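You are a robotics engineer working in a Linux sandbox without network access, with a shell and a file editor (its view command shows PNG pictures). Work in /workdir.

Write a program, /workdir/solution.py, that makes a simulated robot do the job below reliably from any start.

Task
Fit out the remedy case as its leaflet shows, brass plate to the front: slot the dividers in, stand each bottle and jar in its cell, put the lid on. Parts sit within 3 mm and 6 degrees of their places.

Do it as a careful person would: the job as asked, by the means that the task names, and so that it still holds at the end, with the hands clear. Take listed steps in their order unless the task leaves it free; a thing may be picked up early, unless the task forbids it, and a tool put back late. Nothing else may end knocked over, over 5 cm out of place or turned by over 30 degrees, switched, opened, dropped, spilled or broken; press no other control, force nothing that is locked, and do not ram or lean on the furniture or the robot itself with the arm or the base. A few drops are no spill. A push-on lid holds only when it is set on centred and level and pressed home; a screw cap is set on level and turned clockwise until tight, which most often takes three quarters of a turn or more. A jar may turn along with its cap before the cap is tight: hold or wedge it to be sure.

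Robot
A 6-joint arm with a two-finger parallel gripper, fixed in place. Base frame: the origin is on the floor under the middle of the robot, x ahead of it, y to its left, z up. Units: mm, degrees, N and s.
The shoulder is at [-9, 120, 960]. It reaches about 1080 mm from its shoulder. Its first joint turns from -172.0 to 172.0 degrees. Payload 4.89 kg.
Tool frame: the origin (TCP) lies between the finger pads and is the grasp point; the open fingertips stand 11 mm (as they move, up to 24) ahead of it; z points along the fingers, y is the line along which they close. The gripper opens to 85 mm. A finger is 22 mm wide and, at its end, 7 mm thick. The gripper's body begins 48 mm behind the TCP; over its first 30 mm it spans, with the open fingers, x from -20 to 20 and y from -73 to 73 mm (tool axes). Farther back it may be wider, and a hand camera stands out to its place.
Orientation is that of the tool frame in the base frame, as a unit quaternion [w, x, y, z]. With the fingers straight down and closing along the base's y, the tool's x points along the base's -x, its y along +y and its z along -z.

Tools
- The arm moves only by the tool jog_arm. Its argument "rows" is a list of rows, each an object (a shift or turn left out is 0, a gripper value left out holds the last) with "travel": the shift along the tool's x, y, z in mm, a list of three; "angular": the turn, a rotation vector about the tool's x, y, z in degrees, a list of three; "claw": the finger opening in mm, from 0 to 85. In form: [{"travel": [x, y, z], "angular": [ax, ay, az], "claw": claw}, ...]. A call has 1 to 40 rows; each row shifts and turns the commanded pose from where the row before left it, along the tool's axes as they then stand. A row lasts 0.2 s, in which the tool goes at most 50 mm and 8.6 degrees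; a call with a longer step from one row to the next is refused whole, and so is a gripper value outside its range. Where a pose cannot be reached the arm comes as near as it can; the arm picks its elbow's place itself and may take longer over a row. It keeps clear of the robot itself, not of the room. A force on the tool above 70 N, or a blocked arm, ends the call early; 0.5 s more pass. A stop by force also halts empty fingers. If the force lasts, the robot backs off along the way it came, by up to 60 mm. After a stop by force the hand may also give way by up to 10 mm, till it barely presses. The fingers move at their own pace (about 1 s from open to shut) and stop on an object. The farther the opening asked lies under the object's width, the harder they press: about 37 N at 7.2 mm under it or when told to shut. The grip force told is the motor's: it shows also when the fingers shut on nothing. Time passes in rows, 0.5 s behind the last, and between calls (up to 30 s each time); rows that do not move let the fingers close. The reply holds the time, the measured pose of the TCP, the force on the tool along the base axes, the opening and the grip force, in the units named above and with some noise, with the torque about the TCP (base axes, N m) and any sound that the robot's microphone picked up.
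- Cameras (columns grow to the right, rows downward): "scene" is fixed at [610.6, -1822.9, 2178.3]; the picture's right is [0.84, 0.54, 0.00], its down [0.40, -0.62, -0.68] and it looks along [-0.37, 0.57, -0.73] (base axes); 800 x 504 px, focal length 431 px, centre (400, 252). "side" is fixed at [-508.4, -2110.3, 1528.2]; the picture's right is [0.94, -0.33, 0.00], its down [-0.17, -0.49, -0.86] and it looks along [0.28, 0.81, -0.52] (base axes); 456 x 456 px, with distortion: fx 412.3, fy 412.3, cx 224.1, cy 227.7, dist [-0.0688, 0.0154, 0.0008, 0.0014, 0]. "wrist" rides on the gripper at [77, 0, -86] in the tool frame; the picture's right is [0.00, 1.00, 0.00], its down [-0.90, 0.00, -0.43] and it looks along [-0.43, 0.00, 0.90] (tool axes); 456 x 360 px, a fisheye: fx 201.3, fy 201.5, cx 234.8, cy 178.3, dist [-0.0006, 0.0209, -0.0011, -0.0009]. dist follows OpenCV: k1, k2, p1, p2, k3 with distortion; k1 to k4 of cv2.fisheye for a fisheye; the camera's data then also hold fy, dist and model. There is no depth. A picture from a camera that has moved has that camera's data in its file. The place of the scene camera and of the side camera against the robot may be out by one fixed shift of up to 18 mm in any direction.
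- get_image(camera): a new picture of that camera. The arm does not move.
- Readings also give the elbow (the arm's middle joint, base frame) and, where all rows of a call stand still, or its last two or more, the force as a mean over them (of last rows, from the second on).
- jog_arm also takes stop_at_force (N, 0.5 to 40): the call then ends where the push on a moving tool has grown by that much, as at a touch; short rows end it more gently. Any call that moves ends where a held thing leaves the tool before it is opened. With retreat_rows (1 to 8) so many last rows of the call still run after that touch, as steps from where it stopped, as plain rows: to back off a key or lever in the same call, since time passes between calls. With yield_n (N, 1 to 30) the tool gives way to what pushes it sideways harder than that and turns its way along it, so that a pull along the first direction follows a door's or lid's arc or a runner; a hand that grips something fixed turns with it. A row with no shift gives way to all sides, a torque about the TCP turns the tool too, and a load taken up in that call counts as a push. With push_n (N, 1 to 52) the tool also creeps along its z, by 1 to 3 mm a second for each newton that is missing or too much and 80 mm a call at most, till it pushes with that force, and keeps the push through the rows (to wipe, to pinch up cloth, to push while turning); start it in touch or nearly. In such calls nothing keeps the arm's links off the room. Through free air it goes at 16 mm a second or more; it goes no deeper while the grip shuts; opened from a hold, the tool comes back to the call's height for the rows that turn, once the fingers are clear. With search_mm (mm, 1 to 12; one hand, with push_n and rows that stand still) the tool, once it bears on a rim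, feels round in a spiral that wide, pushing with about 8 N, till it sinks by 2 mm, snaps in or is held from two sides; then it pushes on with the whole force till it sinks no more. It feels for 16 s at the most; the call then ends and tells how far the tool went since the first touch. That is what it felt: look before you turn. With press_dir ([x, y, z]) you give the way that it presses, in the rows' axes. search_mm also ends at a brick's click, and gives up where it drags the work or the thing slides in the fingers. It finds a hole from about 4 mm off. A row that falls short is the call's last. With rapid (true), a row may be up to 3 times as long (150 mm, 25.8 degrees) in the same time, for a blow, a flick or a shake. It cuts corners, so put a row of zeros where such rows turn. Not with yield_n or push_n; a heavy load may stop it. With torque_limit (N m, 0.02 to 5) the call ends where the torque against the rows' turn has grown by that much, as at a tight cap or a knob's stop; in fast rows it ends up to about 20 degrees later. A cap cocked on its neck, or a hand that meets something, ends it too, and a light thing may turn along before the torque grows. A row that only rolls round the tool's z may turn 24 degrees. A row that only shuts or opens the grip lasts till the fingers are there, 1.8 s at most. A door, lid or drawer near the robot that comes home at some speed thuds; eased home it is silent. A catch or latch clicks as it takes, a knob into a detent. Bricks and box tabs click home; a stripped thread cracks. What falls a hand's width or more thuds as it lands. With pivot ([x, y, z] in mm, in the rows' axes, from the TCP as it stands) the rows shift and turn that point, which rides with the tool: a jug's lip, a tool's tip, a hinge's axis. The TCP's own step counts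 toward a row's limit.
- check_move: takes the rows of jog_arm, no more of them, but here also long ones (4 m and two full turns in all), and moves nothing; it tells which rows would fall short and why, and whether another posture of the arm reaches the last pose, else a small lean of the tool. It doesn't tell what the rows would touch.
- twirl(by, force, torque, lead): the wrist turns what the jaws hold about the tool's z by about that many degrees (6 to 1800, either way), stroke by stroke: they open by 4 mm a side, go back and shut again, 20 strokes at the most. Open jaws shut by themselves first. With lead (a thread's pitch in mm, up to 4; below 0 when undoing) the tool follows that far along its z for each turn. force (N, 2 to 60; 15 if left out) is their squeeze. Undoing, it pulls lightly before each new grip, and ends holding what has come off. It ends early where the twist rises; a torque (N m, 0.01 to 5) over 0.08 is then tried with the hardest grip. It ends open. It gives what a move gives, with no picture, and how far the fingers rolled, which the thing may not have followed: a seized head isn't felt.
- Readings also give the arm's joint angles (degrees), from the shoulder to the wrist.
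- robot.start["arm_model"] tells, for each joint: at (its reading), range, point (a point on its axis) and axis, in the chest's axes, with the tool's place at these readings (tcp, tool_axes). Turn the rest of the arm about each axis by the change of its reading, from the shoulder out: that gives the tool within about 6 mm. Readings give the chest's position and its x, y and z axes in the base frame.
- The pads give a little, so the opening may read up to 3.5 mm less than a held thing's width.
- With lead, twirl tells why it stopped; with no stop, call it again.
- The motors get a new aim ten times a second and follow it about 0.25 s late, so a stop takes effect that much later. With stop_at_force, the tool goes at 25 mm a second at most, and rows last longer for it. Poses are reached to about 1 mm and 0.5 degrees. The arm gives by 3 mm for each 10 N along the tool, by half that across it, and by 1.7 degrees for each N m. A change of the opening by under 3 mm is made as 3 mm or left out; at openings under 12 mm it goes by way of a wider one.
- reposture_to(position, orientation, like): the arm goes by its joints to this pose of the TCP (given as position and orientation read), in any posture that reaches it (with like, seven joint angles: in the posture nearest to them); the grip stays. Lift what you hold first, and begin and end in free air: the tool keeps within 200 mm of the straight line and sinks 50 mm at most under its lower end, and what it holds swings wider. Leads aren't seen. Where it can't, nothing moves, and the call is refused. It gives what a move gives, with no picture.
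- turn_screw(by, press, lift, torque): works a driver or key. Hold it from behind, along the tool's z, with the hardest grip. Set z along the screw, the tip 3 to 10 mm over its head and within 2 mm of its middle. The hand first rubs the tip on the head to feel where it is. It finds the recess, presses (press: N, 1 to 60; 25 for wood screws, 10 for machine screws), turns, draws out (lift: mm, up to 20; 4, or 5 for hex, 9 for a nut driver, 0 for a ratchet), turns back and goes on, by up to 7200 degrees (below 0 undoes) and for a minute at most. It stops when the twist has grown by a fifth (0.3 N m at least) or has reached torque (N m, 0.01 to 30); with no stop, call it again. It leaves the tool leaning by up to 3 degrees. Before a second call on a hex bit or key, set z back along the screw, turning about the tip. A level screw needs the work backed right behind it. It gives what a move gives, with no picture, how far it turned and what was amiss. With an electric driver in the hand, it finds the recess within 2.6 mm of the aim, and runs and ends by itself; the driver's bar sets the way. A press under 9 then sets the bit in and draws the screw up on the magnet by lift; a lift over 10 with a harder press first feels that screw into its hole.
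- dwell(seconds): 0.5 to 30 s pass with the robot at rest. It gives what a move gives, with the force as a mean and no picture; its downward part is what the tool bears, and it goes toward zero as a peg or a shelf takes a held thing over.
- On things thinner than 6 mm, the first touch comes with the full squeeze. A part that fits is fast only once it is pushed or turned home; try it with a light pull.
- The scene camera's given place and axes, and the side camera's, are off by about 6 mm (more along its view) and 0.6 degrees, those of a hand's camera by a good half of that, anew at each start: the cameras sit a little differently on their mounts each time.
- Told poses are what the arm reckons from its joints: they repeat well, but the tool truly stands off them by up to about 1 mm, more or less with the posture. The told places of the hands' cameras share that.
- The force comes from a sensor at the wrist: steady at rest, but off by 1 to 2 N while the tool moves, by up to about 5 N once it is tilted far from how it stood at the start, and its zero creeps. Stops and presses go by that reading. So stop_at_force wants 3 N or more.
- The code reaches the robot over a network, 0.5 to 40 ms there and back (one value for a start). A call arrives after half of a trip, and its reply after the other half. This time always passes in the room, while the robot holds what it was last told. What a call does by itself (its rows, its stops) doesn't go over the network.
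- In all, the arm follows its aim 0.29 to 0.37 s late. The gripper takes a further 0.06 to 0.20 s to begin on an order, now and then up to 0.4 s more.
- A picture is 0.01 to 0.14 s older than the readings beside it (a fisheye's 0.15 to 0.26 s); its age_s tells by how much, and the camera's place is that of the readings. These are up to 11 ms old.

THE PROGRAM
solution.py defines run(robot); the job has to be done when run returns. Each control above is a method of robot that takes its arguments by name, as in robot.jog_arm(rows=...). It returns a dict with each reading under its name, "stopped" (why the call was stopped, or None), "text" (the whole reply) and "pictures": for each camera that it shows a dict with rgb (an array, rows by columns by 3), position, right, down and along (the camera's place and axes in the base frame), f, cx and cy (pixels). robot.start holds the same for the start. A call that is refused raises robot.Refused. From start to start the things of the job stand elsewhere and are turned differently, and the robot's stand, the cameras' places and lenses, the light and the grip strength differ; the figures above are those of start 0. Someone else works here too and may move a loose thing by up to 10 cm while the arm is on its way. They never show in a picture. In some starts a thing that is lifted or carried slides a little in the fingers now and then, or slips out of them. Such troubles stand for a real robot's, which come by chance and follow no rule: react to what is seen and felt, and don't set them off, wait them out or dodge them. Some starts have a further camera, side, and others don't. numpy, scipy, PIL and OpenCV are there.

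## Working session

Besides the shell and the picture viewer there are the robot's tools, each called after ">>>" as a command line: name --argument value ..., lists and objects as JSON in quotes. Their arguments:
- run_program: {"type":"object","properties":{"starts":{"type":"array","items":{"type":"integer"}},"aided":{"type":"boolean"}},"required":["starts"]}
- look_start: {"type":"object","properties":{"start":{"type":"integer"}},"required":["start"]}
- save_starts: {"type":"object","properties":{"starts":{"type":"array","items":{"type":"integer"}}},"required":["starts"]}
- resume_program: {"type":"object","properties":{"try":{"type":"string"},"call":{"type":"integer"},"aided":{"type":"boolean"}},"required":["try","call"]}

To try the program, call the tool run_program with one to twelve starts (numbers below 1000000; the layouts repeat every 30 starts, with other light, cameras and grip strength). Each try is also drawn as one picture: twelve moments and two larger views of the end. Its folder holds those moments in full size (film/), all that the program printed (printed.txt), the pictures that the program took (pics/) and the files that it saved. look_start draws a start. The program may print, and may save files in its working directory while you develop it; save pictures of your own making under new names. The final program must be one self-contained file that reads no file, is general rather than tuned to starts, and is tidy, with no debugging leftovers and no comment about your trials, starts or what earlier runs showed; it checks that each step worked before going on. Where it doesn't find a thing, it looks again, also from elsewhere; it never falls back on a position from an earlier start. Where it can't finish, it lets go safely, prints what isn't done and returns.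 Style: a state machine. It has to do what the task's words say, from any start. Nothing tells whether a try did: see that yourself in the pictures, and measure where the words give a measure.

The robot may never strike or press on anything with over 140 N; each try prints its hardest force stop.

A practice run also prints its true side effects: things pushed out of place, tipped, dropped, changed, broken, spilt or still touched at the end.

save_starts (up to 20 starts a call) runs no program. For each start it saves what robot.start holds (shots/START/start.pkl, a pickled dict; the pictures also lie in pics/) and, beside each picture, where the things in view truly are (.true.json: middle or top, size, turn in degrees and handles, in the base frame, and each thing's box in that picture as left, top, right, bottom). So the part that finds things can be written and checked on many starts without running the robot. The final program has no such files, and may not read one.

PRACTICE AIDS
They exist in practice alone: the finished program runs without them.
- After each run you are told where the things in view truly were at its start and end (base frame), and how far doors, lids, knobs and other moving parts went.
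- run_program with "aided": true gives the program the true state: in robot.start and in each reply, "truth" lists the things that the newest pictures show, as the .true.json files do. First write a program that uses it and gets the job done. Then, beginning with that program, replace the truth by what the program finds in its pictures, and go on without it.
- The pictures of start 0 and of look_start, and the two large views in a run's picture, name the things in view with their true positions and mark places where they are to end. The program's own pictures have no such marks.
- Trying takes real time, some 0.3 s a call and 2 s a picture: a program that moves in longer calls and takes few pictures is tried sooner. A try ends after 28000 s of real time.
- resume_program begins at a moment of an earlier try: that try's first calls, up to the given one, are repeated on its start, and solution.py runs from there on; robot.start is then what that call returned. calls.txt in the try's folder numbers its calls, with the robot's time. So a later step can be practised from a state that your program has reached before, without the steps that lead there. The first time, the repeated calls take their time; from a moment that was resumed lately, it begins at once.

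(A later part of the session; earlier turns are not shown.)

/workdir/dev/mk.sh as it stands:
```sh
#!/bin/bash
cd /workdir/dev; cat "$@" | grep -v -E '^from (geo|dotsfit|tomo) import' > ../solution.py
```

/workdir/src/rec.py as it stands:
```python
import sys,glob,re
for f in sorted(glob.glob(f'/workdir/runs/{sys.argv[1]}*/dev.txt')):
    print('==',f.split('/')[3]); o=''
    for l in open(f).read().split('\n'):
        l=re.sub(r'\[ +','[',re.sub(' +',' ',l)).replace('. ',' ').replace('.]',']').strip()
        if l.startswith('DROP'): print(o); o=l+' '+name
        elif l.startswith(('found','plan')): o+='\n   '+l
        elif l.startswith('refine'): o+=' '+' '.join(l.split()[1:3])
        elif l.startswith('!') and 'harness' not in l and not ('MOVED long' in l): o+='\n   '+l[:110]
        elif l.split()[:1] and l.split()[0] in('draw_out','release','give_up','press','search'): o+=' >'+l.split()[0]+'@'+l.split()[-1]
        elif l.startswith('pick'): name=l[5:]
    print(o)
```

>>> run_program --starts '[100,102,94,99,106,105]' --aided true

```text
start 100: the program ran to its end; ended at 1673 s after 1883 calls; force stops 0; side effects: none; picture: runs/021_start100/film.png
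truly, at the start (base frame, mm): short divider middle [555.0, 624.0, 775.0], turned -76.0 degrees; short divider middle [565.0, 585.0, 775.0], turned -76.0 degrees; short divider middle [575.0, 546.0, 775.0], turned -76.0 degrees; short divider middle [584.0, 508.0, 775.0], turned -76.0 degrees; long divider middle [660.0, 589.0, 775.0], turned -76.0 degrees; hawthorn tincture bottle middle [525.0, 132.0, 791.0], turned -76.0 degrees; valerian tincture bottle middle [429.0, 530.0, 791.0], turned -76.0 degrees; arnica tincture bottle middle [622.0, 32.0, 791.0], turned -76.0 degrees; thyme tincture bottle middle [505.0, 456.0, 791.0], turned -76.0 degrees; yarrow tincture bottle middle [574.0, -42.0, 791.0], turned -76.0 degrees; corked violet jar middle [407.0, 618.0, 792.0], turned -76.0 degrees; corked marigold jar middle [642.0, -25.0, 792.0], turned -76.0 degrees; corked sage jar middle [544.0, 75.0, 792.0], turned -76.0 degrees; corked rose jar middle [440.0, 466.0, 792.0], turned -76.0 degrees; corked linden jar middle [600.0, 120.0, 792.0], turned -76.0 degrees; case lid middle [747.0, 90.0, 796.0], turned -76.0 degrees
truly, at the end (base frame, mm): short divider middle [582.0, 372.0, 782.0], turned -76.0 degrees; short divider middle [591.0, 334.0, 782.0], turned 104.0 degrees; short divider middle [601.0, 296.0, 782.0], turned -76.0 degrees; long divider middle [706.0, 600.0, 748.0], turned -76.0 degrees; hawthorn tincture bottle middle [525.0, 132.0, 791.0], turned -76.0 degrees; valerian tincture bottle middle [429.0, 530.0, 791.0], turned -76.0 degrees; arnica tincture bottle middle [622.0, 32.0, 791.0], turned -76.0 degrees; thyme tincture bottle middle [505.0, 456.0, 791.0], turned -76.0 degrees; yarrow tincture bottle middle [574.0, -42.0, 791.0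], turned -76.0 degrees; corked violet jar middle [407.0, 617.0, 792.0], turned -76.0 degrees; corked marigold jar middle [642.0, -25.0, 792.0], turned -76.0 degrees; corked sage jar middle [544.0, 75.0, 792.0], turned -76.0 degrees; corked rose jar middle [440.0, 466.0, 792.0], turned -76.0 degrees; corked linden jar middle [600.0, 120.0, 792.0], turned -76.0 degrees; case lid middle [747.0, 90.0, 796.0], turned -76.0 degrees; cream work board middle [597.0, 315.0, 753.0], turned -76.0 degrees
short divider 1: harness
short divider 1: it did not go in
short divider 2: harness
short divider 3: harness
short divider 3: the fingers shut to 73 mm
short divider 4: harness
long divider: harness
long divider: the fingers cannot get at it
long divider: the fingers cannot get at it
long divider: the fingers shut to 31 mm
long divider: the fingers shut to 0 mm
long divider: the fingers shut to 0 mm
long divider: the fingers shut to 0 mm
long divider: the fingers shut to 0 mm
long divider: the fingers shut to 0 mm
['long divider']

start 102: the program ran to its end; ended at 1181 s after 1098 calls; force stops 0; side effects: none; picture: runs/021_start102/film.png
truly, at the start (base frame, mm): short divider middle [733.0, 331.0, 775.0], turned -91.0 degrees; short divider middle [732.0, 291.0, 775.0], turned -91.0 degrees; short divider middle [732.0, 251.0, 775.0], turned -91.0 degrees; short divider middle [731.0, 211.0, 775.0], turned -91.0 degrees; long divider middle [825.0, 269.0, 775.0], turned -91.0 degrees; hawthorn tincture bottle middle [576.0, -137.0, 791.0], turned -91.0 degrees; valerian tincture bottle middle [605.0, 268.0, 791.0], turned -123.0 degrees; arnica tincture bottle middle [644.0, -258.0, 791.0], turned -91.0 degrees; thyme tincture bottle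 middle [641.0, 172.0, 791.0], turned -45.0 degrees; yarrow tincture bottle middle [578.0, -317.0, 791.0], turned -91.0 degrees; corked violet jar middle [588.0, 363.0, 792.0], turned -91.0 degrees; corked marigold jar middle [648.0, -318.0, 792.0], turned -91.0 degrees; corked sage jar middle [580.0, -197.0, 792.0], turned -91.0 degrees; corked rose jar middle [581.0, 208.0, 792.0], turned -91.0 degrees; corked linden jar middle [645.0, -168.0, 792.0], turned -91.0 degrees; case lid middle [779.0, -235.0, 796.0], turned -91.0 degrees
truly, at the end (base frame, mm): short divider middle [733.0, 331.0, 775.0], turned -91.0 degrees; short divider middle [732.0, 291.0, 775.0], turned -91.0 degrees; short divider middle [612.0, -18.0, 754.0], turned -169.0 degrees; short divider middle [692.0, 17.0, 764.0], turned -174.0 degrees; long divider middle [825.0, 269.0, 775.0], turned -91.0 degrees; hawthorn tincture bottle middle [576.0, -137.0, 791.0], turned -91.0 degrees; valerian tincture bottle middle [605.0, 268.0, 791.0], turned -123.0 degrees; arnica tincture bottle middle [644.0, -258.0, 791.0], turned -91.0 degrees; thyme tincture bottle middle [641.0, 172.0, 791.0], turned -45.0 degrees; yarrow tincture bottle middle [578.0, -317.0, 791.0], turned -91.0 degrees; corked violet jar middle [589.0, 363.0, 792.0], turned -91.0 degrees; corked marigold jar middle [648.0, -318.0, 792.0], turned -91.0 degrees; corked sage jar middle [580.0, -197.0, 792.0], turned -91.0 degrees; corked rose jar middle [581.0, 208.0, 792.0], turned -91.0 degrees; corked linden jar middle [645.0, -168.0, 792.0], turned -91.0 degrees; case lid middle [779.0, -235.0, 796.0], turned -91.0 degrees
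short divider 1: harness
short divider 1: the fingers shut to 72 mm
short divider 1: the fingers shut to 72 mm
short divider 1: the fingers shut to 69 mm
short divider 1: the fingers shut to 66 mm
short divider 1: the fingers cannot get at it
short divider 1: the fingers shut to 32 mm
short divider 1: the fingers shut to 32 mm
short divider 1: the fingers shut to 31 mm
['short divider 1', 'short divider 2', 'short divider 3', 'short divider 4', 'long divider']

start 94: the program ran to its end; ended at 1062 s after 1222 calls; force stops 0; side effects: none; picture: runs/021_start94/film.png
truly, at the start (base frame, mm): short divider middle [954.0, 218.0, 775.0], turned -104.0 degrees; short divider middle [944.0, 179.0, 775.0], turned -104.0 degrees; short divider middle [934.0, 140.0, 775.0], turned -104.0 degrees; short divider middle [925.0, 101.0, 775.0], turned -104.0 degrees; long divider middle [1029.0, 137.0, 775.0], turned -104.0 degrees; hawthorn tincture bottle middle [694.0, -202.0, 791.0], turned -104.0 degrees; valerian tincture bottle middle [795.0, 212.0, 791.0], turned 37.0 degrees; arnica tincture bottle middle [711.0, -343.0, 791.0], turned -106.0 degrees; thyme tincture bottle middle [830.0, 94.0, 791.0], turned -104.0 degrees; yarrow tincture bottle middle [656.0, -378.0, 791.0], turned -104.0 degrees; corked violet jar middle [819.0, 297.0, 792.0], turned -118.0 degrees; corked marigold jar middle [724.0, -395.0, 792.0], turned -104.0 degrees; corked sage jar middle [692.0, -274.0, 792.0], turned 132.0 degrees; corked rose jar middle [778.0, 133.0, 792.0], turned -104.0 degrees; corked linden jar middle [755.0, -248.0, 792.0], turned -104.0 degrees; case lid middle [870.0, -344.0, 796.0], turned -104.0 degrees
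truly, at the end (base frame, mm): short divider middle [857.0, -15.0, 782.0], turned -103.0 degrees; short divider middle [848.0, -54.0, 782.0], turned -103.0 degrees; short divider middle [838.0, -93.0, 782.0], turned 77.0 degrees; short divider middle [829.0, -132.0, 782.0], turned 77.0 degrees; long divider middle [843.0, -73.0, 782.0], turned 77.0 degrees; hawthorn tincture bottle middle [695.0, -202.0, 791.0], turned -104.0 degrees; valerian tincture bottle middle [795.0, 212.0, 791.0], turned 37.0 degrees; arnica tincture bottle middle [711.0, -343.0, 791.0], turned -106.0 degrees; thyme tincture bottle middle [830.0, 94.0, 791.0], turned -104.0 degrees; yarrow tincture bottle middle [656.0, -378.0, 791.0], turned -104.0 degrees; corked violet jar middle [819.0, 297.0, 792.0], turned -118.0 degrees; corked marigold jar middle [724.0, -395.0, 792.0], turned -104.0 degrees; corked sage jar middle [692.0, -274.0, 792.0], turned 132.0 degrees; corked rose jar middle [778.0, 133.0, 792.0], turned -104.0 degrees; corked linden jar middle [755.0, -248.0, 792.0], turned -104.0 degrees; case lid middle [870.0, -344.0, 796.0], turned -104.0 degrees
short divider 1: harness
short divider 2: harness
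short divider 3: harness
short divider 4: harness
short divider 4: the fingers shut to 32 mm
short divider 4: the fingers shut to 73 mm
long divider: harness
[]

start 99: the program ran to its end; ended at 747 s after 943 calls; force stops 0; side effects: none; picture: runs/021_start99/film.png
truly, at the start (base frame, mm): short divider middle [942.0, 146.0, 775.0], turned -105.0 degrees; short divider middle [932.0, 107.0, 775.0], turned -105.0 degrees; short divider middle [922.0, 69.0, 775.0], turned -105.0 degrees; short divider middle [912.0, 30.0, 775.0], turned -105.0 degrees; long divider middle [1017.0, 64.0, 775.0], turned -105.0 degrees; hawthorn tincture bottle middle [677.0, -270.0, 791.0], turned -105.0 degrees; valerian tincture bottle middle [787.0, 125.0, 791.0], turned -105.0 degrees; arnica tincture bottle middle [715.0, -404.0, 791.0], turned -105.0 degrees; thyme tincture bottle middle [817.0, 24.0, 791.0], turned -105.0 degrees; yarrow tincture bottle middle [636.0, -446.0, 791.0], turned -105.0 degrees; corked violet jar middle [820.0, 181.0, 792.0], turned 76.0 degrees; corked marigold jar middle [704.0, -464.0, 792.0], turned -105.0 degrees; corked sage jar middle [667.0, -330.0, 792.0], turned -105.0 degrees; corked rose jar middle [765.0, 63.0, 792.0], turned -105.0 degrees; corked linden jar middle [738.0, -317.0, 792.0], turned -105.0 degrees; case lid middle [852.0, -414.0, 796.0], turned -105.0 degrees
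truly, at the end (base frame, mm): short divider middle [948.0, 145.0, 775.0], turned -105.0 degrees; short divider middle [937.0, 106.0, 775.0], turned -105.0 degrees; short divider middle [909.0, 38.0, 768.0], turned 14.0 degrees; short divider middle [816.0, -203.0, 782.0], turned 74.0 degrees; long divider middle [1022.0, 63.0, 775.0], turned -105.0 degrees; hawthorn tincture bottle middle [680.0, -269.0, 791.0], turned -105.0 degrees; valerian tincture bottle middle [792.0, 125.0, 791.0], turned -105.0 degrees; arnica tincture bottle middle [716.0, -403.0, 791.0], turned -105.0 degrees; thyme tincture bottle middle [822.0, 24.0, 791.0], turned -105.0 degrees; yarrow tincture bottle middle [637.0, -444.0, 791.0], turned -105.0 degrees; corked violet jar middle [826.0, 181.0, 792.0], turned 76.0 degrees; corked marigold jar middle [705.0, -463.0, 792.0], turned -105.0 degrees; corked sage jar middle [669.0, -328.0, 792.0], turned -105.0 degrees; corked rose jar middle [770.0, 64.0, 792.0], turned -105.0 degrees; corked linden jar middle [740.0, -316.0, 792.0], turned -105.0 degrees; case lid middle [853.0, -415.0, 796.0], turned -105.0 degrees
short divider 1: out of reach, approached as far as the arm can
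short divider 1: harness
short divider 2: harness
short divider 2: the fingers shut to 72 mm
short divider 2: the fingers shut to 31 mm
short divider 2: the fingers shut to 73 mm
short divider 2: the fingers shut to 72 mm
short divider 2: the fingers shut to 0 mm
short divider 2: the fingers met something on the way to it
short divider 2: the fingers cannot get at it
short divider 2: the fingers shut to 0 mm
['short divider 2', 'short divider 3', 'short divider 4', 'long divider']

start 106: the program ran to its end; ended at 641 s after 829 calls; force stops 0; side effects: none; picture: runs/021_start106/film.png
truly, at the start (base frame, mm): short divider middle [809.0, 470.0, 775.0], turned -84.0 degrees; short divider middle [814.0, 431.0, 775.0], turned -84.0 degrees; short divider middle [818.0, 391.0, 775.0], turned -84.0 degrees; short divider middle [823.0, 351.0, 775.0], turned -84.0 degrees; long divider middle [908.0, 421.0, 775.0], turned -84.0 degrees; hawthorn tincture bottle middle [713.0, -13.0, 791.0], turned -84.0 degrees; valerian tincture bottle middle [672.0, 394.0, 791.0], turned -84.0 degrees; arnica tincture bottle middle [796.0, -125.0, 791.0], turned -84.0 degrees; thyme tincture bottle middle [737.0, 311.0, 791.0], turned -84.0 degrees; yarrow tincture bottle middle [738.0, -192.0, 791.0], turned -84.0 degrees; corked violet jar middle [658.0, 451.0, 792.0], turned 144.0 degrees; corked marigold jar middle [808.0, -184.0, 792.0], turned -84.0 degrees; corked sage jar middle [725.0, -73.0, 792.0], turned -84.0 degrees; corked rose jar middle [674.0, 329.0, 792.0], turned -84.0 degrees; corked linden jar middle [786.0, -35.0, 792.0], turned -84.0 degrees; case lid middle [927.0, -85.0, 796.0], turned -84.0 degrees
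truly, at the end (base frame, mm): short divider middle [814.0, 472.0, 775.0], turned -84.0 degrees; short divider middle [819.0, 432.0, 775.0], turned -84.0 degrees; short divider middle [814.0, 361.0, 768.0], turned 24.0 degrees; short divider middle [817.0, 100.0, 782.0], turned -84.0 degrees; long divider middle [914.0, 422.0, 775.0], turned -84.0 degrees; hawthorn tincture bottle middle [715.0, -12.0, 791.0], turned -84.0 degrees; valerian tincture bottle middle [676.0, 397.0, 791.0], turned -84.0 degrees; arnica tincture bottle middle [797.0, -123.0, 791.0], turned -84.0 degrees; thyme tincture bottle middle [741.0, 313.0, 791.0], turned -84.0 degrees; yarrow tincture bottle middle [739.0, -190.0, 791.0], turned -84.0 degrees; corked violet jar middle [663.0, 454.0, 792.0], turned 143.0 degrees; corked marigold jar middle [808.0, -183.0, 792.0], turned -84.0 degrees; corked sage jar middle [726.0, -71.0, 792.0], turned -84.0 degrees; corked rose jar middle [678.0, 332.0, 792.0], turned -84.0 degrees; corked linden jar middle [787.0, -34.0, 792.0], turned -84.0 degrees; case lid middle [929.0, -84.0, 796.0], turned -84.0 degrees
short divider 1: harness
short divider 2: harness
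short divider 2: the fingers shut to 73 mm
short divider 2: the fingers shut to 73 mm
short divider 2: the fingers shut to 32 mm
short divider 2: the fingers shut to 73 mm
short divider 2: the fingers shut to 31 mm
short divider 2: the fingers shut to 73 mm
short divider 2: the fingers shut to 0 mm
short divider 2: the fingers shut to 0 mm
['short divider 2', 'short divider 3', 'short divider 4', 'long divider']

start 105: the program ran to its end; ended at 597 s after 578 calls; force stops 0; side effects: none; picture: runs/021_start105/film.png
truly, at the start (base frame, mm): short divider middle [644.0, 664.0, 775.0], turned -77.0 degrees; short divider middle [653.0, 625.0, 775.0], turned -77.0 degrees; short divider middle [662.0, 586.0, 775.0], turned -77.0 degrees; short divider middle [670.0, 547.0, 775.0], turned -77.0 degrees; long divider middle [748.0, 626.0, 775.0], turned -77.0 degrees; hawthorn tincture bottle middle [600.0, 173.0, 791.0], turned -77.0 degrees; valerian tincture bottle middle [516.0, 574.0, 791.0], turned -77.0 degrees; arnica tincture bottle middle [694.0, 71.0, 791.0], turned -77.0 degrees; thyme tincture bottle middle [602.0, 504.0, 791.0], turned 107.0 degrees; yarrow tincture bottle middle [653.0, 18.0, 791.0], turned 17.0 degrees; corked violet jar middle [496.0, 662.0, 792.0], turned -77.0 degrees; corked marigold jar middle [712.0, 13.0, 792.0], turned -77.0 degrees; corked sage jar middle [618.0, 115.0, 792.0], turned -77.0 degrees; corked rose jar middle [525.0, 510.0, 792.0], turned -77.0 degrees; corked linden jar middle [681.0, 143.0, 792.0], turned 19.0 degrees; case lid middle [821.0, 125.0, 796.0], turned -77.0 degrees
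truly, at the end (base frame, mm): short divider middle [644.0, 664.0, 775.0], turned -77.0 degrees; short divider middle [653.0, 625.0, 775.0], turned -77.0 degrees; short divider middle [560.0, 345.0, 754.0], turned 37.0 degrees; short divider middle [690.0, 295.0, 782.0], turned -78.0 degrees; long divider middle [748.0, 626.0, 775.0], turned -77.0 degrees; hawthorn tincture bottle middle [600.0, 173.0, 791.0], turned -77.0 degrees; arnica tincture bottle middle [694.0, 71.0, 791.0], turned -77.0 degrees; thyme tincture bottle middle [602.0, 504.0, 791.0], turned 107.0 degrees; yarrow tincture bottle middle [653.0, 18.0, 791.0], turned 17.0 degrees; corked marigold jar middle [712.0, 13.0, 792.0], turned -77.0 degrees; corked sage jar middle [618.0, 115.0, 792.0], turned -77.0 degrees; corked rose jar middle [525.0, 510.0, 792.0], turned -77.0 degrees; corked linden jar middle [681.0, 143.0, 792.0], turned 19.0 degrees; case lid middle [821.0, 125.0, 796.0], turned -77.0 degrees; remedy case middle [677.0, 354.0, 780.0], turned -78.0 degrees; cream work board middle [677.0, 354.0, 753.0], turned -77.0 degrees
short divider 1: harness
short divider 1: out of reach, approached as far as the arm can
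short divider 2: harness
short divider 2: out of reach, approached as far as the arm can
short divider 2: out of reach, approached as far as the arm can
short divider 2: out of reach, approached as far as the arm can
short divider 2: out of reach, approached as far as the arm can
short divider 2: out of reach, approached as far as the arm can
short divider 2: out of reach, approached as far as the arm can
short divider 2: out of reach, approached as far as the arm can
short divider 2: out of reach, approached as far as the arm can
short divider 2: out of reach, approached as far as the arm can
['short divider 2', 'short divider 3', 'short divider 4', 'long divider']
```

```bash
cd /workdir/src; python rec.py 021
```

```text
== 021_start100

DROP wayroll short divider 1 t 77.2 #32 0.36
   found [33 177 14] normal 0 up 90 true [0.1 -1.6 0.6] tilt 90
   plan w 40.0 52.0 at [-10 -2 20] cost 0.2 lean 0 0 twist 17 118 to [-100 -0 8] up 0.0 #42 0.39
   found [-101 1 2] normal 0 up 90 true [1.3 0.6 -0.8] tilt 90
   plan w 81.0 85.0 at [0 3 11] cost 3.9 lean 30 60 twist 41 127 to [-100 0 20] up 1.0 #52 0.43
   found [-115 15 1] normal 0 up 90 true [-0.6 0.6 0.5] tilt 90
   plan w 81.0 85.0 at [0 3 11] cost 3.9 lean 30 60 twist 68 127 to [-100 0 20] up 1.0 #62 0.38
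   found [-100 0 19] normal 89 up 1 true [-0.6 -0 0.7] tilt 0
   plan w 3.2 20.0 at [0 0 16] cost 0.0 lean 1 0 twist 29 12 to [100 0 20] up 1.0 >draw_out@376.3 >release@416.8
DROP case short divider 2 t 435.4 #80 0.42
   found [4 -4 51] normal 89 up 90 true [0.3 0.4 0.7] tilt 90
   plan w 3.2 20.0 at [8 0 20] cost 0.0 lean 45 45 twist 47 47 to [-100 -40 20] up 1.0 >release@530.7
DROP wayroll short divider 3 t 549.1 #95 0.20
   found [30 291 24] normal 28 up 117 true [-1.9 -0.2 18.3] tilt 90
   plan w 81.0 85.0 at [-0 -1 20] cost 2.5 lean 15 15 twist 55 20 to [-100 -40 8] up 0.0
   ! trouble the fingers shut to 73 mm #103 0.21
   found [25 272 20] normal 20 up 110 true [-0.4 -3 2.4] tilt 90
   plan w 81.0 85.0 at [-0 -2 20] cost 2.0 lean 20 0 twist 122 13 to [-100 -40 8] up 0.0 #113 0.42
   found [-104 -41 2] normal 0 up 90 true [-0.6 0.6 -1.2] tilt 90
   plan w 81.0 85.0 at [0 3 11] cost 3.9 lean 30 60 twist 32 127 to [-100 0 20] up 1.0 #123 0.48
   found [-117 15 1] normal 0 up 90 true [0.8 -0.6 0.3] tilt 90
   plan w 81.0 85.0 at [0 3 11] cost 3.9 lean 30 60 twist 70 155 to [-100 -0 20] up 1.0 #133 0.42
   found [-100 -1 19] normal 90 up 1 true [-0.1 0.2 0.8] tilt 0
   plan w 3.2 20.0 at [0 0 16] cost 0.0 lean 1 0 twist 61 12 to [100 0 20] up 1.0 >release@895.3
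DROP way short divider 4 t 913.9 #148 0.33 #152 0.35
   found [29 211 32] normal 90 up 0 true [0.4 1.2 2 ] tilt 0
   plan w 3.2 20.0 at [0 0 16] cost 0.0 lean 0 0 twist 29 12 to [100 -0 20] up 1.0 >release@1017.6
DROP rack long divider t 1038.2 #167 0.38 #171 0.37
   found [178 250 -6] normal 18 up 108 true [-0.2 1.8 -1.9] tilt 109
   ! trouble the fingers cannot get at it #179 0.26 #183 0.32
   found [177 209 -4] normal 20 up 110 true [40.7 -0.4 -0.1] tilt 109
   plan w 0.0 0.0 at [0 2 20] cost 2.0 lean 1 1 twist 23 23 to [193 209 -4] up -0.3 #193 0.26
   found [159 249 4] normal 29 up 61 true [-1.1 1.9 -19.9] tilt 109
   plan w 0.0 0.0 at [0 2 20] cost 2.0 lean 19 19 twist 24 24 to [159 233 4] up 0.5 #203 0.25 #207 0.26
   found [175 249 5] normal 27 up 117 true [0.2 -6.9 6.4] tilt 109
   ! trouble the fingers cannot get at it >search@1265.4 #218 0.25 #222 0.23
   found [149 249 11] normal 21 up 69 true [-0.3 -4.4 -31.6] tilt 109
   plan w 40.0 46.0 at [0 -5 19] cost 4.3 lean 11 55 twist 65 81 to [0 125 104] up -0.0
   ! trouble the fingers shut to 31 mm #230 0.28 #234 0.24
   found [178 290 -4] normal 18 up 108 true [-40.8 0.7 -1 ] tilt 109
   plan w 0.0 0.0 at [0 2 20] cost 2.0 lean 3 3 twist 28 27 to [178 274 -4] up -0.3 #244 0.21 #248 0.23
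   found [128 248 28] normal 82 up 9 true [4.1 -44.5 -38.1] tilt 109
   plan w 3.2 20.0 at [0 0 16] cost 0.0 lean 9 0 twist 62 74 to [-100 -0 20] up 1.0
   ! trouble the fingers shut to 0 mm #256 0.21 #260 0.22
   found [127 260 30] normal 84 up 173 true [-8.6 46.3 39.9] tilt 109
   plan w 3.2 20.0 at [27 0 20] cost 0.3 lean 43 55 twist 78 57 to [0 -125 104] up 0.0
   ! trouble the fingers shut to 0 mm >search@1514.8 #271 0.21 #275 0.23
   found [127 233 27] normal 78 up 12 true [-18.4 43.7 -39.5] tilt 109
   plan w 3.2 20.0 at [0 0 16] cost 0.0 lean 12 0 twist 64 74 to [-100 -0 20] up 1.0
   ! trouble the fingers shut to 0 mm #283 0.22
   found [126 256 42] normal 76 up 15 true [0.4 -40.2 -56.7] tilt 109
   plan w 3.2 20.0 at [0 0 16] cost 0.0 lean 15 0 twist 61 74 to [-100 -0 20] up 1.0
   ! trouble the fingers shut to 0 mm #291 0.21
   found [124 230 41] normal 75 up 19 true [28.3 -40 -53.4] tilt 109
   plan w 3.2 20.0 at [3 0 17] cost 0.0 lean 16 15 twist 67 76 to [-100 -0 20] up 1.0
   ! trouble the fingers shut to 0 mm >give_up@1671.0
== 021_start102

DROP case short divider 1 t 77.5 #32 0.59
   found [-0 -4 11] normal 0 up 90 true [-0.2 0.1 0.2] tilt 90
   plan w 0.0 0.0 at [0 2 20] cost 0.0 lean 0 0 twist 12 22 to [-0 -4 11] up 0.0 #42 0.56
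   found [-1 -4 12] normal 0 up 90 true [0.3 -0.1 0.2] tilt 90
   plan w 0.0 0.0 at [0 -2 20] cost 0.0 lean 0 0 twist 11 21 to [-1 -4 12] up -0.0 #52 0.53
   found [-0 -4 12] normal 0 up 90 true [-0.2 0.1 0 ] tilt 90
   plan w 0.0 0.0 at [0 2 20] cost 0.0 lean 0 0 twist 11 21 to [-0 -4 12] up 0.0 #62 0.50
   found [-1 -4 11] normal 0 up 90 true [0.2 0.1 0.7] tilt 90
   plan w 0.0 0.0 at [0 2 20] cost 0.0 lean 0 0 twist 11 21 to [-1 -4 11] up -0.0 #72 0.34 #76 0.35
   found [-0 2 23] normal 17 up 107 true [-5.7 -9.9 6.4] tilt 90
   plan w 0.0 0.0 at [0 2 20] cost 0.0 lean 17 17 twist 20 27 to [-0 2 23] up -0.3 #86 0.31 #90 0.47
   found [-1 -4 12] normal 0 up 90 true [0.5 0.1 -0.1] tilt 90
   plan w 0.0 0.0 at [0 2 20] cost 0.0 lean 0 0 twist 13 23 to [-1 -4 12] up -0.0 #100 0.31 #104 0.33
   found [0 3 19] normal 0 up 90 true [-6.1 -7.5 3 ] tilt 90
   plan w 0.0 0.0 at [0 2 20] cost 0.0 lean 0 0 twist 11 21 to [0 3 19] up -0.0 #114 0.29 #118 0.28
   found [29 206 14] normal 0 up 90 true [-6.7 -8.1 -23.5] tilt 0
   plan w 81.0 85.0 at [-0 -2 20] cost 2.0 lean 0 0 twist 73 1 to [-100 -40 8] up 0.0
   ! trouble the fingers shut to 72 mm #126 0.27 #130 0.27
   found [1 -8 28] normal 45 up 134 true [1.5 -14.6 9.8] tilt 90
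   plan w 81.0 85.0 at [-0 -1 10] cost 3.2 lean 31 15 twist 155 15 to [-100 -40 8] up 0.0
   ! trouble the fingers shut to 72 mm >search@564.0 #144 0.28 #148 0.30
   found [-1 3 19] normal 0 up 90 true [-5.5 -7.7 3.3] tilt 90
   plan w 0.0 0.0 at [0 2 20] cost 0.0 lean 0 0 twist 12 22 to [-1 3 19] up -0.0 #158 0.22 #162 0.27
   found [28 207 14] normal 0 up 90 true [7.4 -8.1 23.4] tilt 0
   plan w 81.0 85.0 at [-0 -2 20] cost 2.0 lean 0 0 twist 106 0 to [-100 -40 8] up 0.0
   ! trouble the fingers shut to 69 mm #170 0.22 #174 0.25
   found [41 207 14] normal 0 up 90 true [7 -8.1 -23.7] tilt 0
   plan w 81.0 85.0 at [-0 -2 20] cost 2.0 lean 0 0 twist 72 0 to [-100 -40 8] up 0.0
   ! trouble the fingers shut to 66 mm #182 0.44 #186 0.45
   found [-1 -4 11] normal 0 up 90 true [0.7 0.1 0.4] tilt 90
   plan w 0.0 0.0 at [0 2 20] cost 0.0 lean 0 0 twist 12 22 to [-1 -4 11] up 0.0 #196 0.26 #200 0.31
   found [-0 -13 5] normal 0 up 90 true [7 6.1 -4.1] tilt 90
   ! trouble the fingers cannot get at it >search@866.4 #214 0.26 #218 0.22
   found [34 223 33] normal 75 up 15 true [-0.8 -4.3 -11.4] tilt 0
   plan w 81.0 85.0 at [0 0 28] cost 2.8 lean 15 0 twist 74 0 to [-100 -40 20] up 1.0 #228 0.59
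   found [-1 -4 12] normal 0 up 90 true [0.1 0.1 0.4] tilt 90
   plan w 0.0 0.0 at [0 2 20] cost 0.0 lean 0 0 twist 12 22 to [-1 -4 12] up -0.0 #238 0.56
   found [-1 -4 11] normal 0 up 90 true [0 0.1 0.3] tilt 90
   plan w 0.0 0.0 at [0 2 20] cost 0.0 lean 0 0 twist 12 22 to [-1 -4 11] up -0.0 #248 0.37
   found [28 213 15] normal 0 up 90 true [6.2 8.1 -57.2] tilt 0
   plan w 40.0 52.0 at [-10 -2 20] cost 0.2 lean 0 0 twist 19 45 to [-100 -40 8] up 0.0
   ! trouble the fingers shut to 32 mm #256 0.36
   found [42 214 15] normal 0 up 90 true [-7.9 8.1 -57 ] tilt 0
   plan w 40.0 52.0 at [10 -2 20] cost 0.2 lean 0 0 twist 18 134 to [-100 -40 8] up 0.0
   ! trouble the fingers shut to 32 mm #264 0.34
   found [30 214 15] normal 0 up 90 true [-3.9 -8.1 -56.7] tilt 0
   plan w 40.0 52.0 at [10 -2 20] cost 0.2 lean 0 0 twist 19 134 to [-100 -40 8] up 0.0
   ! trouble the fingers shut to 31 mm >give_up@1178.9
== 021_start105

DROP case short divider 1 t 77.5 #32 0.45
   found [10 -51 50] normal 90 up 90 true [-0.2 -0.4 0.7] tilt 90
   plan w 3.2 20.0 at [8 0 12] cost 1.0 lean 45 45 twist 46 83 to [-100 -0 20] up -1.0 #42 0.47
   found [-100 1 19] normal 90 up 180 true [-0.5 0.3 -0.7] tilt 180
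   plan w 81.0 85.0 at [0 5 27] cost 4.0 lean 45 45 twist 48 123 to [-100 -0 8] up 0.0 #52 0.49
   found [-103 0 1] normal 0 up 90 true [0.1 0.4 0.5] tilt 90
   plan w 40.0 52.0 at [-10 -2 20] cost 0.2 lean 0 0 twist 28 60 to [-100 -40 8] up 0.0 #62 0.40
   found [-99 -41 1] normal 0 up 90 true [-0.5 -0.4 -1 ] tilt 90
   plan w 81.0 85.0 at [0 3 11] cost 3.9 lean 30 60 twist 42 126 to [-100 -0 20] up 1.0
   ! Trouble t 349.1 in put_down from pick [-54 17.3 2.1] out of reach, approached as far as the arm can
   ! trouble out of reach, approached as far as the arm can #70 0.40
   found [-100 0 19] normal 90 up 0 true [0.2 -0.3 0.9] tilt 0
   plan w 3.2 20.0 at [0 0 16] cost 0.0 lean 0 0 twist 27 13 to [100 -0 20] up 1.0 >release@425.2
DROP rack short divider 2 t 442.6 #85 0.29
   found [31 240 14] normal 0 up 90 true [0.4 1.4 1 ] tilt 90
   plan w 81.0 85.0 at [-0 -2 20] cost 2.0 lean 0 0 twist 119 14 to [-100 -40 8] up 0.0 #95 0.43
   found [-101 -40 2] normal 0 up 90 true [0.8 0.4 -1 ] tilt 90
   plan w 81.0 85.0 at [0 3 11] cost 3.9 lean 30 60 twist 33 126 to [-100 0 20] up 1.0
   ! Trouble t 584.9 in put_down from pick [-53.5 17.2 -0.4] out of reach, approached as far as the arm can
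   ! trouble out of reach, approached as far as the arm can
   ! Trouble t 586.5 in start_over from pick [-53.5 17.2 -0.4] out of reach, approached as far as the arm can
   ! trouble out of reach, approached as far as the arm can
   ! Trouble t 588.1 in start_over from pick [-53.6 17.2 -0.4] out of reach, approached as far as the arm can
   ! trouble out of reach, approached as far as the arm can
   ! Trouble t 589.7 in start_over from pick [-53.5 17.2 -0.4] out of reach, approached as far as the arm can
   ! trouble out of reach, approached as far as the arm can
   ! Trouble t 591.3 in start_over from pick [-53.5 17.2 -0.4] out of reach, approached as far as the arm can
   ! trouble out of reach, approached as far as the arm can
   ! Trouble t 592.9 in start_over from pick [-53.5 17.2 -0.4] out of reach, approached as far as the arm can
   ! trouble out of reach, approached as far as the arm can
   ! Trouble t 594.5 in start_over from pick [-53.5 17.2 -0.4] out of reach, approached as far as the arm can
   ! trouble out of reach, approached as far as the arm can
   ! Trouble t 596.1 in start_over from pick [-53.5 17.2 -0.4] out of reach, approached as far as the arm can
   ! trouble out of reach, approached as far as the arm can >give_up@596.1
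   ! Trouble t 596.9 in give_up from pick [-53.5 17.2 -0.4] out of reach, approached as far as the arm can
   ! trouble out of reach, approached as far as the arm can
== 021_start106

DROP rack short divider 1 t 76.2 #32 0.27 #36 0.27
   found [34 191 25] normal 88 up 2 true [-1.2 1.6 -2.5] tilt 0
   plan w 3.2 20.0 at [0 0 16] cost 0.0 lean 2 0 twist 18 2 to [-100 -40 20] up 1.0 >release@178.9
DROP rack short divider 2 t 198.1 #51 0.28
   found [25 247 14] normal 0 up 90 true [7.8 -8.3 23.8] tilt 0
   plan w 81.0 85.0 at [-0 -2 20] cost 2.0 lean 0 0 twist 110 3 to [-100 -40 8] up 0.0
   ! trouble the fingers shut to 73 mm #59 0.26
   found [39 248 15] normal 0 up 90 true [-5.9 -8.3 23.8] tilt 0
   plan w 81.0 85.0 at [-0 -2 20] cost 2.0 lean 0 0 twist 111 3 to [-100 -40 8] up 0.0
   ! trouble the fingers shut to 73 mm >search@309.0 #73 0.24
   found [42 230 14] normal 0 up 90 true [-31.7 -1.3 18.5] tilt 90
   plan w 40.0 52.0 at [-10 -2 20] cost 0.2 lean 0 0 twist 66 128 to [-100 0 8] up 0.0
   ! trouble the fingers shut to 32 mm #81 0.24
   found [25 248 14] normal 0 up 90 true [-7.6 -8.3 -23.7] tilt 0
   plan w 81.0 85.0 at [0 3 11] cost 3.9 lean 30 60 twist 74 135 to [-100 -0 20] up 1.0
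   ! trouble the fingers shut to 73 mm #89 0.24
   found [57 230 14] normal 0 up 90 true [31.5 1.3 34 ] tilt 90
   plan w 40.0 52.0 at [-10 -2 20] cost 0.2 lean 0 0 twist 67 128 to [-100 0 8] up 0.0
   ! trouble the fingers shut to 31 mm >search@462.2 #103 0.21
   found [24 252 25] normal 28 up 118 true [-8.3 11.4 -15.9] tilt 0
   plan w 81.0 85.0 at [-0 -2 20] cost 2.0 lean 28 0 twist 74 3 to [-100 -40 8] up 0.0
   ! trouble the fingers shut to 73 mm #111 0.30 #115 0.34
   found [106 263 35] normal 62 up 150 true [3.9 -66.4 -22.9] tilt 0
   plan w 3.2 20.0 at [25 0 23] cost 0.7 lean 29 15 twist 77 96 to [-100 -40 20] up -1.0
   ! trouble the fingers shut to 0 mm #123 0.30 #127 0.38
   found [106 206 26] normal 66 up 155 true [-2.9 -77.2 -23.5] tilt 90
   plan w 3.2 20.0 at [-0 0 16] cost 1.0 lean 25 0 twist 77 84 to [-100 -0 20] up -1.0
   ! trouble the fingers shut to 0 mm >give_up@639.1
== 021_start94

DROP way short divider 1 t 81.9 #32 0.55
   found [-10 75 37] normal 38 up 87 true [0.4 -0.9 -0.9] tilt 90
   plan w 40.0 52.0 at [-34 -1 20] cost 2.8 lean 18 20 twist 78 124 to [-100 -0 8] up 0.0 #42 0.40
   found [-100 -1 1] normal 0 up 90 true [0.7 -0.6 -1.2] tilt 90
   plan w 81.0 85.0 at [0 3 11] cost 3.9 lean 30 60 twist 46 133 to [-100 0 20] up 1.0 #52 0.40
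   found [-100 -2 20] normal 89 up 1 true [0.7 -0.5 -0.9] tilt 0
   plan w 3.2 20.0 at [0 0 16] cost 0.0 lean 1 0 twist 35 7 to [-100 -40 20] up 1.0 >release@316.9
DROP case short divider 2 t 335.7 #67 0.59
   found [-0 -3 26] normal 23 up 90 true [-0.6 -0.6 0.3] tilt 90
   plan w 40.0 52.0 at [-10 -2 20] cost 0.2 lean 23 0 twist 24 52 to [-100 -40 8] up 0.0 #77 0.41
   found [-100 -40 1] normal 0 up 90 true [-0.9 0.6 -0.6] tilt 90
   plan w 81.0 85.0 at [0 3 11] cost 3.9 lean 30 60 twist 47 132 to [-100 0 20] up 1.0 #87 0.40
   found [-99 -2 19] normal 90 up 0 true [-0.4 0.5 -0.5] tilt 0
   plan w 3.2 20.0 at [0 0 16] cost 0.0 lean 0 0 twist 35 7 to [-100 -40 20] up 1.0 >release@572.2
DROP rack short divider 3 t 591.3 #102 0.29 #106 0.30
   found [40 271 28] normal 87 up 8 true [-1.4 1.2 -0.2] tilt 8
   plan w 3.2 20.0 at [0 0 16] cost 0.0 lean 8 0 twist 26 7 to [-100 -40 20] up 1.0 >release@698.1
DROP wayroll short divider 4 t 716.9 #121 0.28
   found [37 287 14] normal 0 up 90 true [-2.4 7.4 -15.3] tilt 8
   plan w 40.0 52.0 at [-9 2 20] cost 1.6 lean 20 20 twist 32 40 to [-100 -0 8] up 0.0
   ! trouble the fingers shut to 32 mm #129 0.23
   found [37 290 26] normal 38 up 128 true [2.2 14.8 -11.9] tilt 8
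   plan w 81.0 85.0 at [0 5 27] cost 4.0 lean 8 45 twist 116 145 to [-100 -40 8] up 0.0
   ! trouble the fingers shut to 73 mm >search@831.4 #143 0.23
   found [37 272 22] normal 86 up 4 true [-1.7 1.6 0.1] tilt 2
   plan w 3.2 20.0 at [0 0 16] cost 0.0 lean 4 0 twist 24 7 to [-100 -40 20] up 1.0 >release@928.3
DROP case long divider t 951.0 #158 0.45
   found [3 -1 72] normal 88 up 4 true [-0.2 0.6 -0.6] tilt 4
   plan w 3.2 20.0 at [0 0 16] cost 0.0 lean 4 0 twist 82 81 to [-100 0 20] up 1.0 >release@1053.9
== 021_start99

   ! Trouble t 28.6 in survey from pick out of reach, approached as far as the arm can
   ! trouble out of reach, approached as far as the arm can >search@30.3
DROP way short divider 1 t 60.0 #23 0.37 #27 0.38
   found [29 138 1] normal 0 up 90 true [-0.5 0 0.2] tilt 90
   plan w 81.0 85.0 at [-0 -2 20] cost 2.0 lean 0 0 twist 102 4 to [-100 -40 8] up 0.0 #37 0.40
   found [-100 -39 1] normal 0 up 90 true [0.1 0 -0.3] tilt 90
   plan w 81.0 85.0 at [0 3 11] cost 3.9 lean 30 60 twist 30 135 to [-100 0 20] up 1.0 #47 0.38
   found [-100 1 19] normal 89 up 1 true [0.9 0.7 0.2] tilt 0
   plan w 3.2 20.0 at [0 0 16] cost 0.0 lean 1 0 twist 37 4 to [-100 -40 20] up 1.0 >release@298.6
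DROP rackroll short divider 2 t 316.4 #62 0.25
   found [27 248 15] normal 0 up 90 true [-1.5 8 23.2] tilt 0
   plan w 81.0 85.0 at [-0 -2 20] cost 2.0 lean 0 0 twist 110 4 to [-100 -40 8] up 0.0
   ! trouble the fingers shut to 72 mm #70 0.23
   found [56 231 15] normal 0 up 90 true [34.3 1 35.1] tilt 90
   plan w 40.0 52.0 at [-10 -2 20] cost 0.2 lean 0 0 twist 69 127 to [-100 0 8] up 0.0
   ! trouble the fingers shut to 31 mm >search@423.6 #84 0.27
   found [39 249 14] normal 0 up 90 true [10.9 -8 -22.8] tilt 0
   plan w 81.0 85.0 at [0 3 11] cost 3.9 lean 30 60 twist 75 134 to [-100 0 20] up 1.0
   ! trouble the fingers shut to 73 mm #92 0.21
   found [21 253 25] normal 32 up 121 true [-6.3 11.7 -14.7] tilt 0
   plan w 81.0 85.0 at [-0 -1 20] cost 2.5 lean 17 15 twist 70 16 to [-100 -40 8] up 0.0
   ! trouble the fingers shut to 72 mm #100 0.33 #104 0.31
   found [106 192 29] normal 62 up 152 true [7.2 -77.1 -25.8] tilt 90
   plan w 3.2 20.0 at [-14 0 16] cost 1.4 lean 28 0 twist 77 81 to [-100 0 20] up -1.0
   ! trouble the fingers shut to 0 mm >search@593.0 #118 0.32 #122 0.34
   found [55 44 32] normal 75 up 16 true [-104.1 47.9 -2.8] tilt 0
   plan w 81.0 85.0 at [0 8 11] cost 3.7 lean 7 15 twist 13 16 to [-100 -40 20] up 1.0
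   ! trouble the fingers met something on the way to it #130 0.29 #134 0.33
   found [-37 26 39] normal 81 up 169 true [84.9 -43 6.2] tilt 0
   ! trouble the fingers cannot get at it #142 0.35 #146 0.37
   found [108 205 24] normal 62 up 152 true [-7.5 -76.9 -30.3] tilt 90
   plan w 3.2 20.0 at [14 0 24] cost 0.3 lean 28 0 twist 77 84 to [-100 0 20] up -1.0
   ! trouble the fingers shut to 0 mm >give_up@745.1
```

```bash
cd /workdir/src; wc -l *.py; cat mk.sh; cat a_head.py b_geom.py
```

```text
    18 a_head.py
    67 b_geom.py
   247 c_vision.py
     9 cals.py
   238 d_things.py
   169 e_arm.py
     8 ed.py
   240 f_parts.py
   317 f_stray.py
   487 g_job.py
    49 lib.py
    12 rec.py
    22 summ.py
    13 t_a.py
     8 t_c1.py
    18 t_c2.py
    27 t_c3.py
    25 t_c4.py
    12 t_cal.py
    11 t_case.py
    20 t_d.py
    22 t_dims.py
    32 t_dims2.py
    19 t_dims3.py
    91 t_f0.py
    31 t_f1.py
    23 t_f2.py
    21 t_f3.py
    11 t_f4.py
    29 t_h.py
     9 t_h2.py
     9 t_l1.py
    13 t_l2.py
    14 t_p1.py
    14 t_prof.py
    15 t_r.py
    13 t_scan.py
    11 t_v1.py
    28 t_v2.py
    15 t_v3.py
    12 t_v4.py
    28 t_v5.py
    24 t_v6.py
    30 t_v7.py
   104 x_dev.py
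    23 x_drop.py
     9 x_peek.py
    18 x_reach.py
  2685 total
#!/bin/bash
cd /workdir/src; cat [a-g]_*.py "$@" > ../solution.py; python -c "import ast;ast.parse(open('/workdir/solution.py').read())"
"""Fit out the remedy case: short dividers, long divider, bottles, jars, lid.

Everything is found with the wrist camera, by matching known outlines to the edges in its pictures.
Poses are 4 x 4 matrices in the base frame; units are mm, degrees and N. A thing's own frame has its
origin in the middle of its underside, z up. The case's x points from its brass plate to its back.
"""
from dataclasses import dataclass
from functools import cache
from itertools import product
from operator import itemgetter

import cv2
import numpy as np
from numpy.linalg import inv, norm
from scipy import ndimage
from scipy.optimize import least_squares, linear_sum_assignment
from scipy.spatial.transform import Rotation


# ---------------------------------------------------------------------------------------------- poses

X, Y, Z = np.eye(3)
first = itemgetter(0)


def frame(at=(0, 0, 0), yaw=0.0, pitch=0.0, roll=0.0):
    pose = np.eye(4)
    pose[:3, :3] = Rotation.from_euler('ZYX', [yaw, pitch, roll], degrees=True).as_matrix()
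    pose[:3, 3] = at
    return pose


def nudge(step):
    """The pose for a shift and a rotation vector, given as six numbers."""
    pose = frame(step[:3])
    pose[:3, :3] = Rotation.from_rotvec(step[3:6], degrees=True).as_matrix()
    return pose


def difference(start, end):
    """Shift and rotation vector that lead from one pose to another, in the first one's axes."""
    step = inv(start) @ end
    return np.r_[step[:3, 3], Rotation.from_matrix(step[:3, :3]).as_rotvec(degrees=True)]


def halfway(start, end):
    return start @ nudge(difference(start, end) / 2)


def carry(pose, points):
    return np.asarray(points, float) @ pose[:3, :3].T + pose[:3, 3]


def origin(pose):
    return pose[:3, 3]


def heading(pose):
    return np.degrees(np.arctan2(-pose[0, 1], pose[1, 1]))


def raised(pose, by):
    return frame(by * Z) @ pose


def gap(one, other):
    """Level distance between two poses."""
    return norm(origin(one)[:2] - origin(other)[:2])


def hand(at, yaw=0.0, tilt=0.0, roll=0.0):
    """Tool pose with the fingers down. A positive tilt lowers the camera's side."""
    return frame(at, yaw, -tilt, roll) @ np.diag([-1.0, 1.0, -1.0, 1.0])



def block(pose, half, height):
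    """The corners of a box that stands at a pose."""
    return carry(pose, list(product((-half[0], half[0]), (-half[1], half[1]), (0, height))))


def lattice(corner, opposite, spacing):
    """Points that fill a box, at most so far apart."""
    counts = np.ceil(abs(np.subtract(opposite, corner)) / spacing - 0.25).astype(int) + 1
    return np.stack(np.meshgrid(*map(np.linspace, corner, opposite, counts)), -1).reshape(-1, 3)
```

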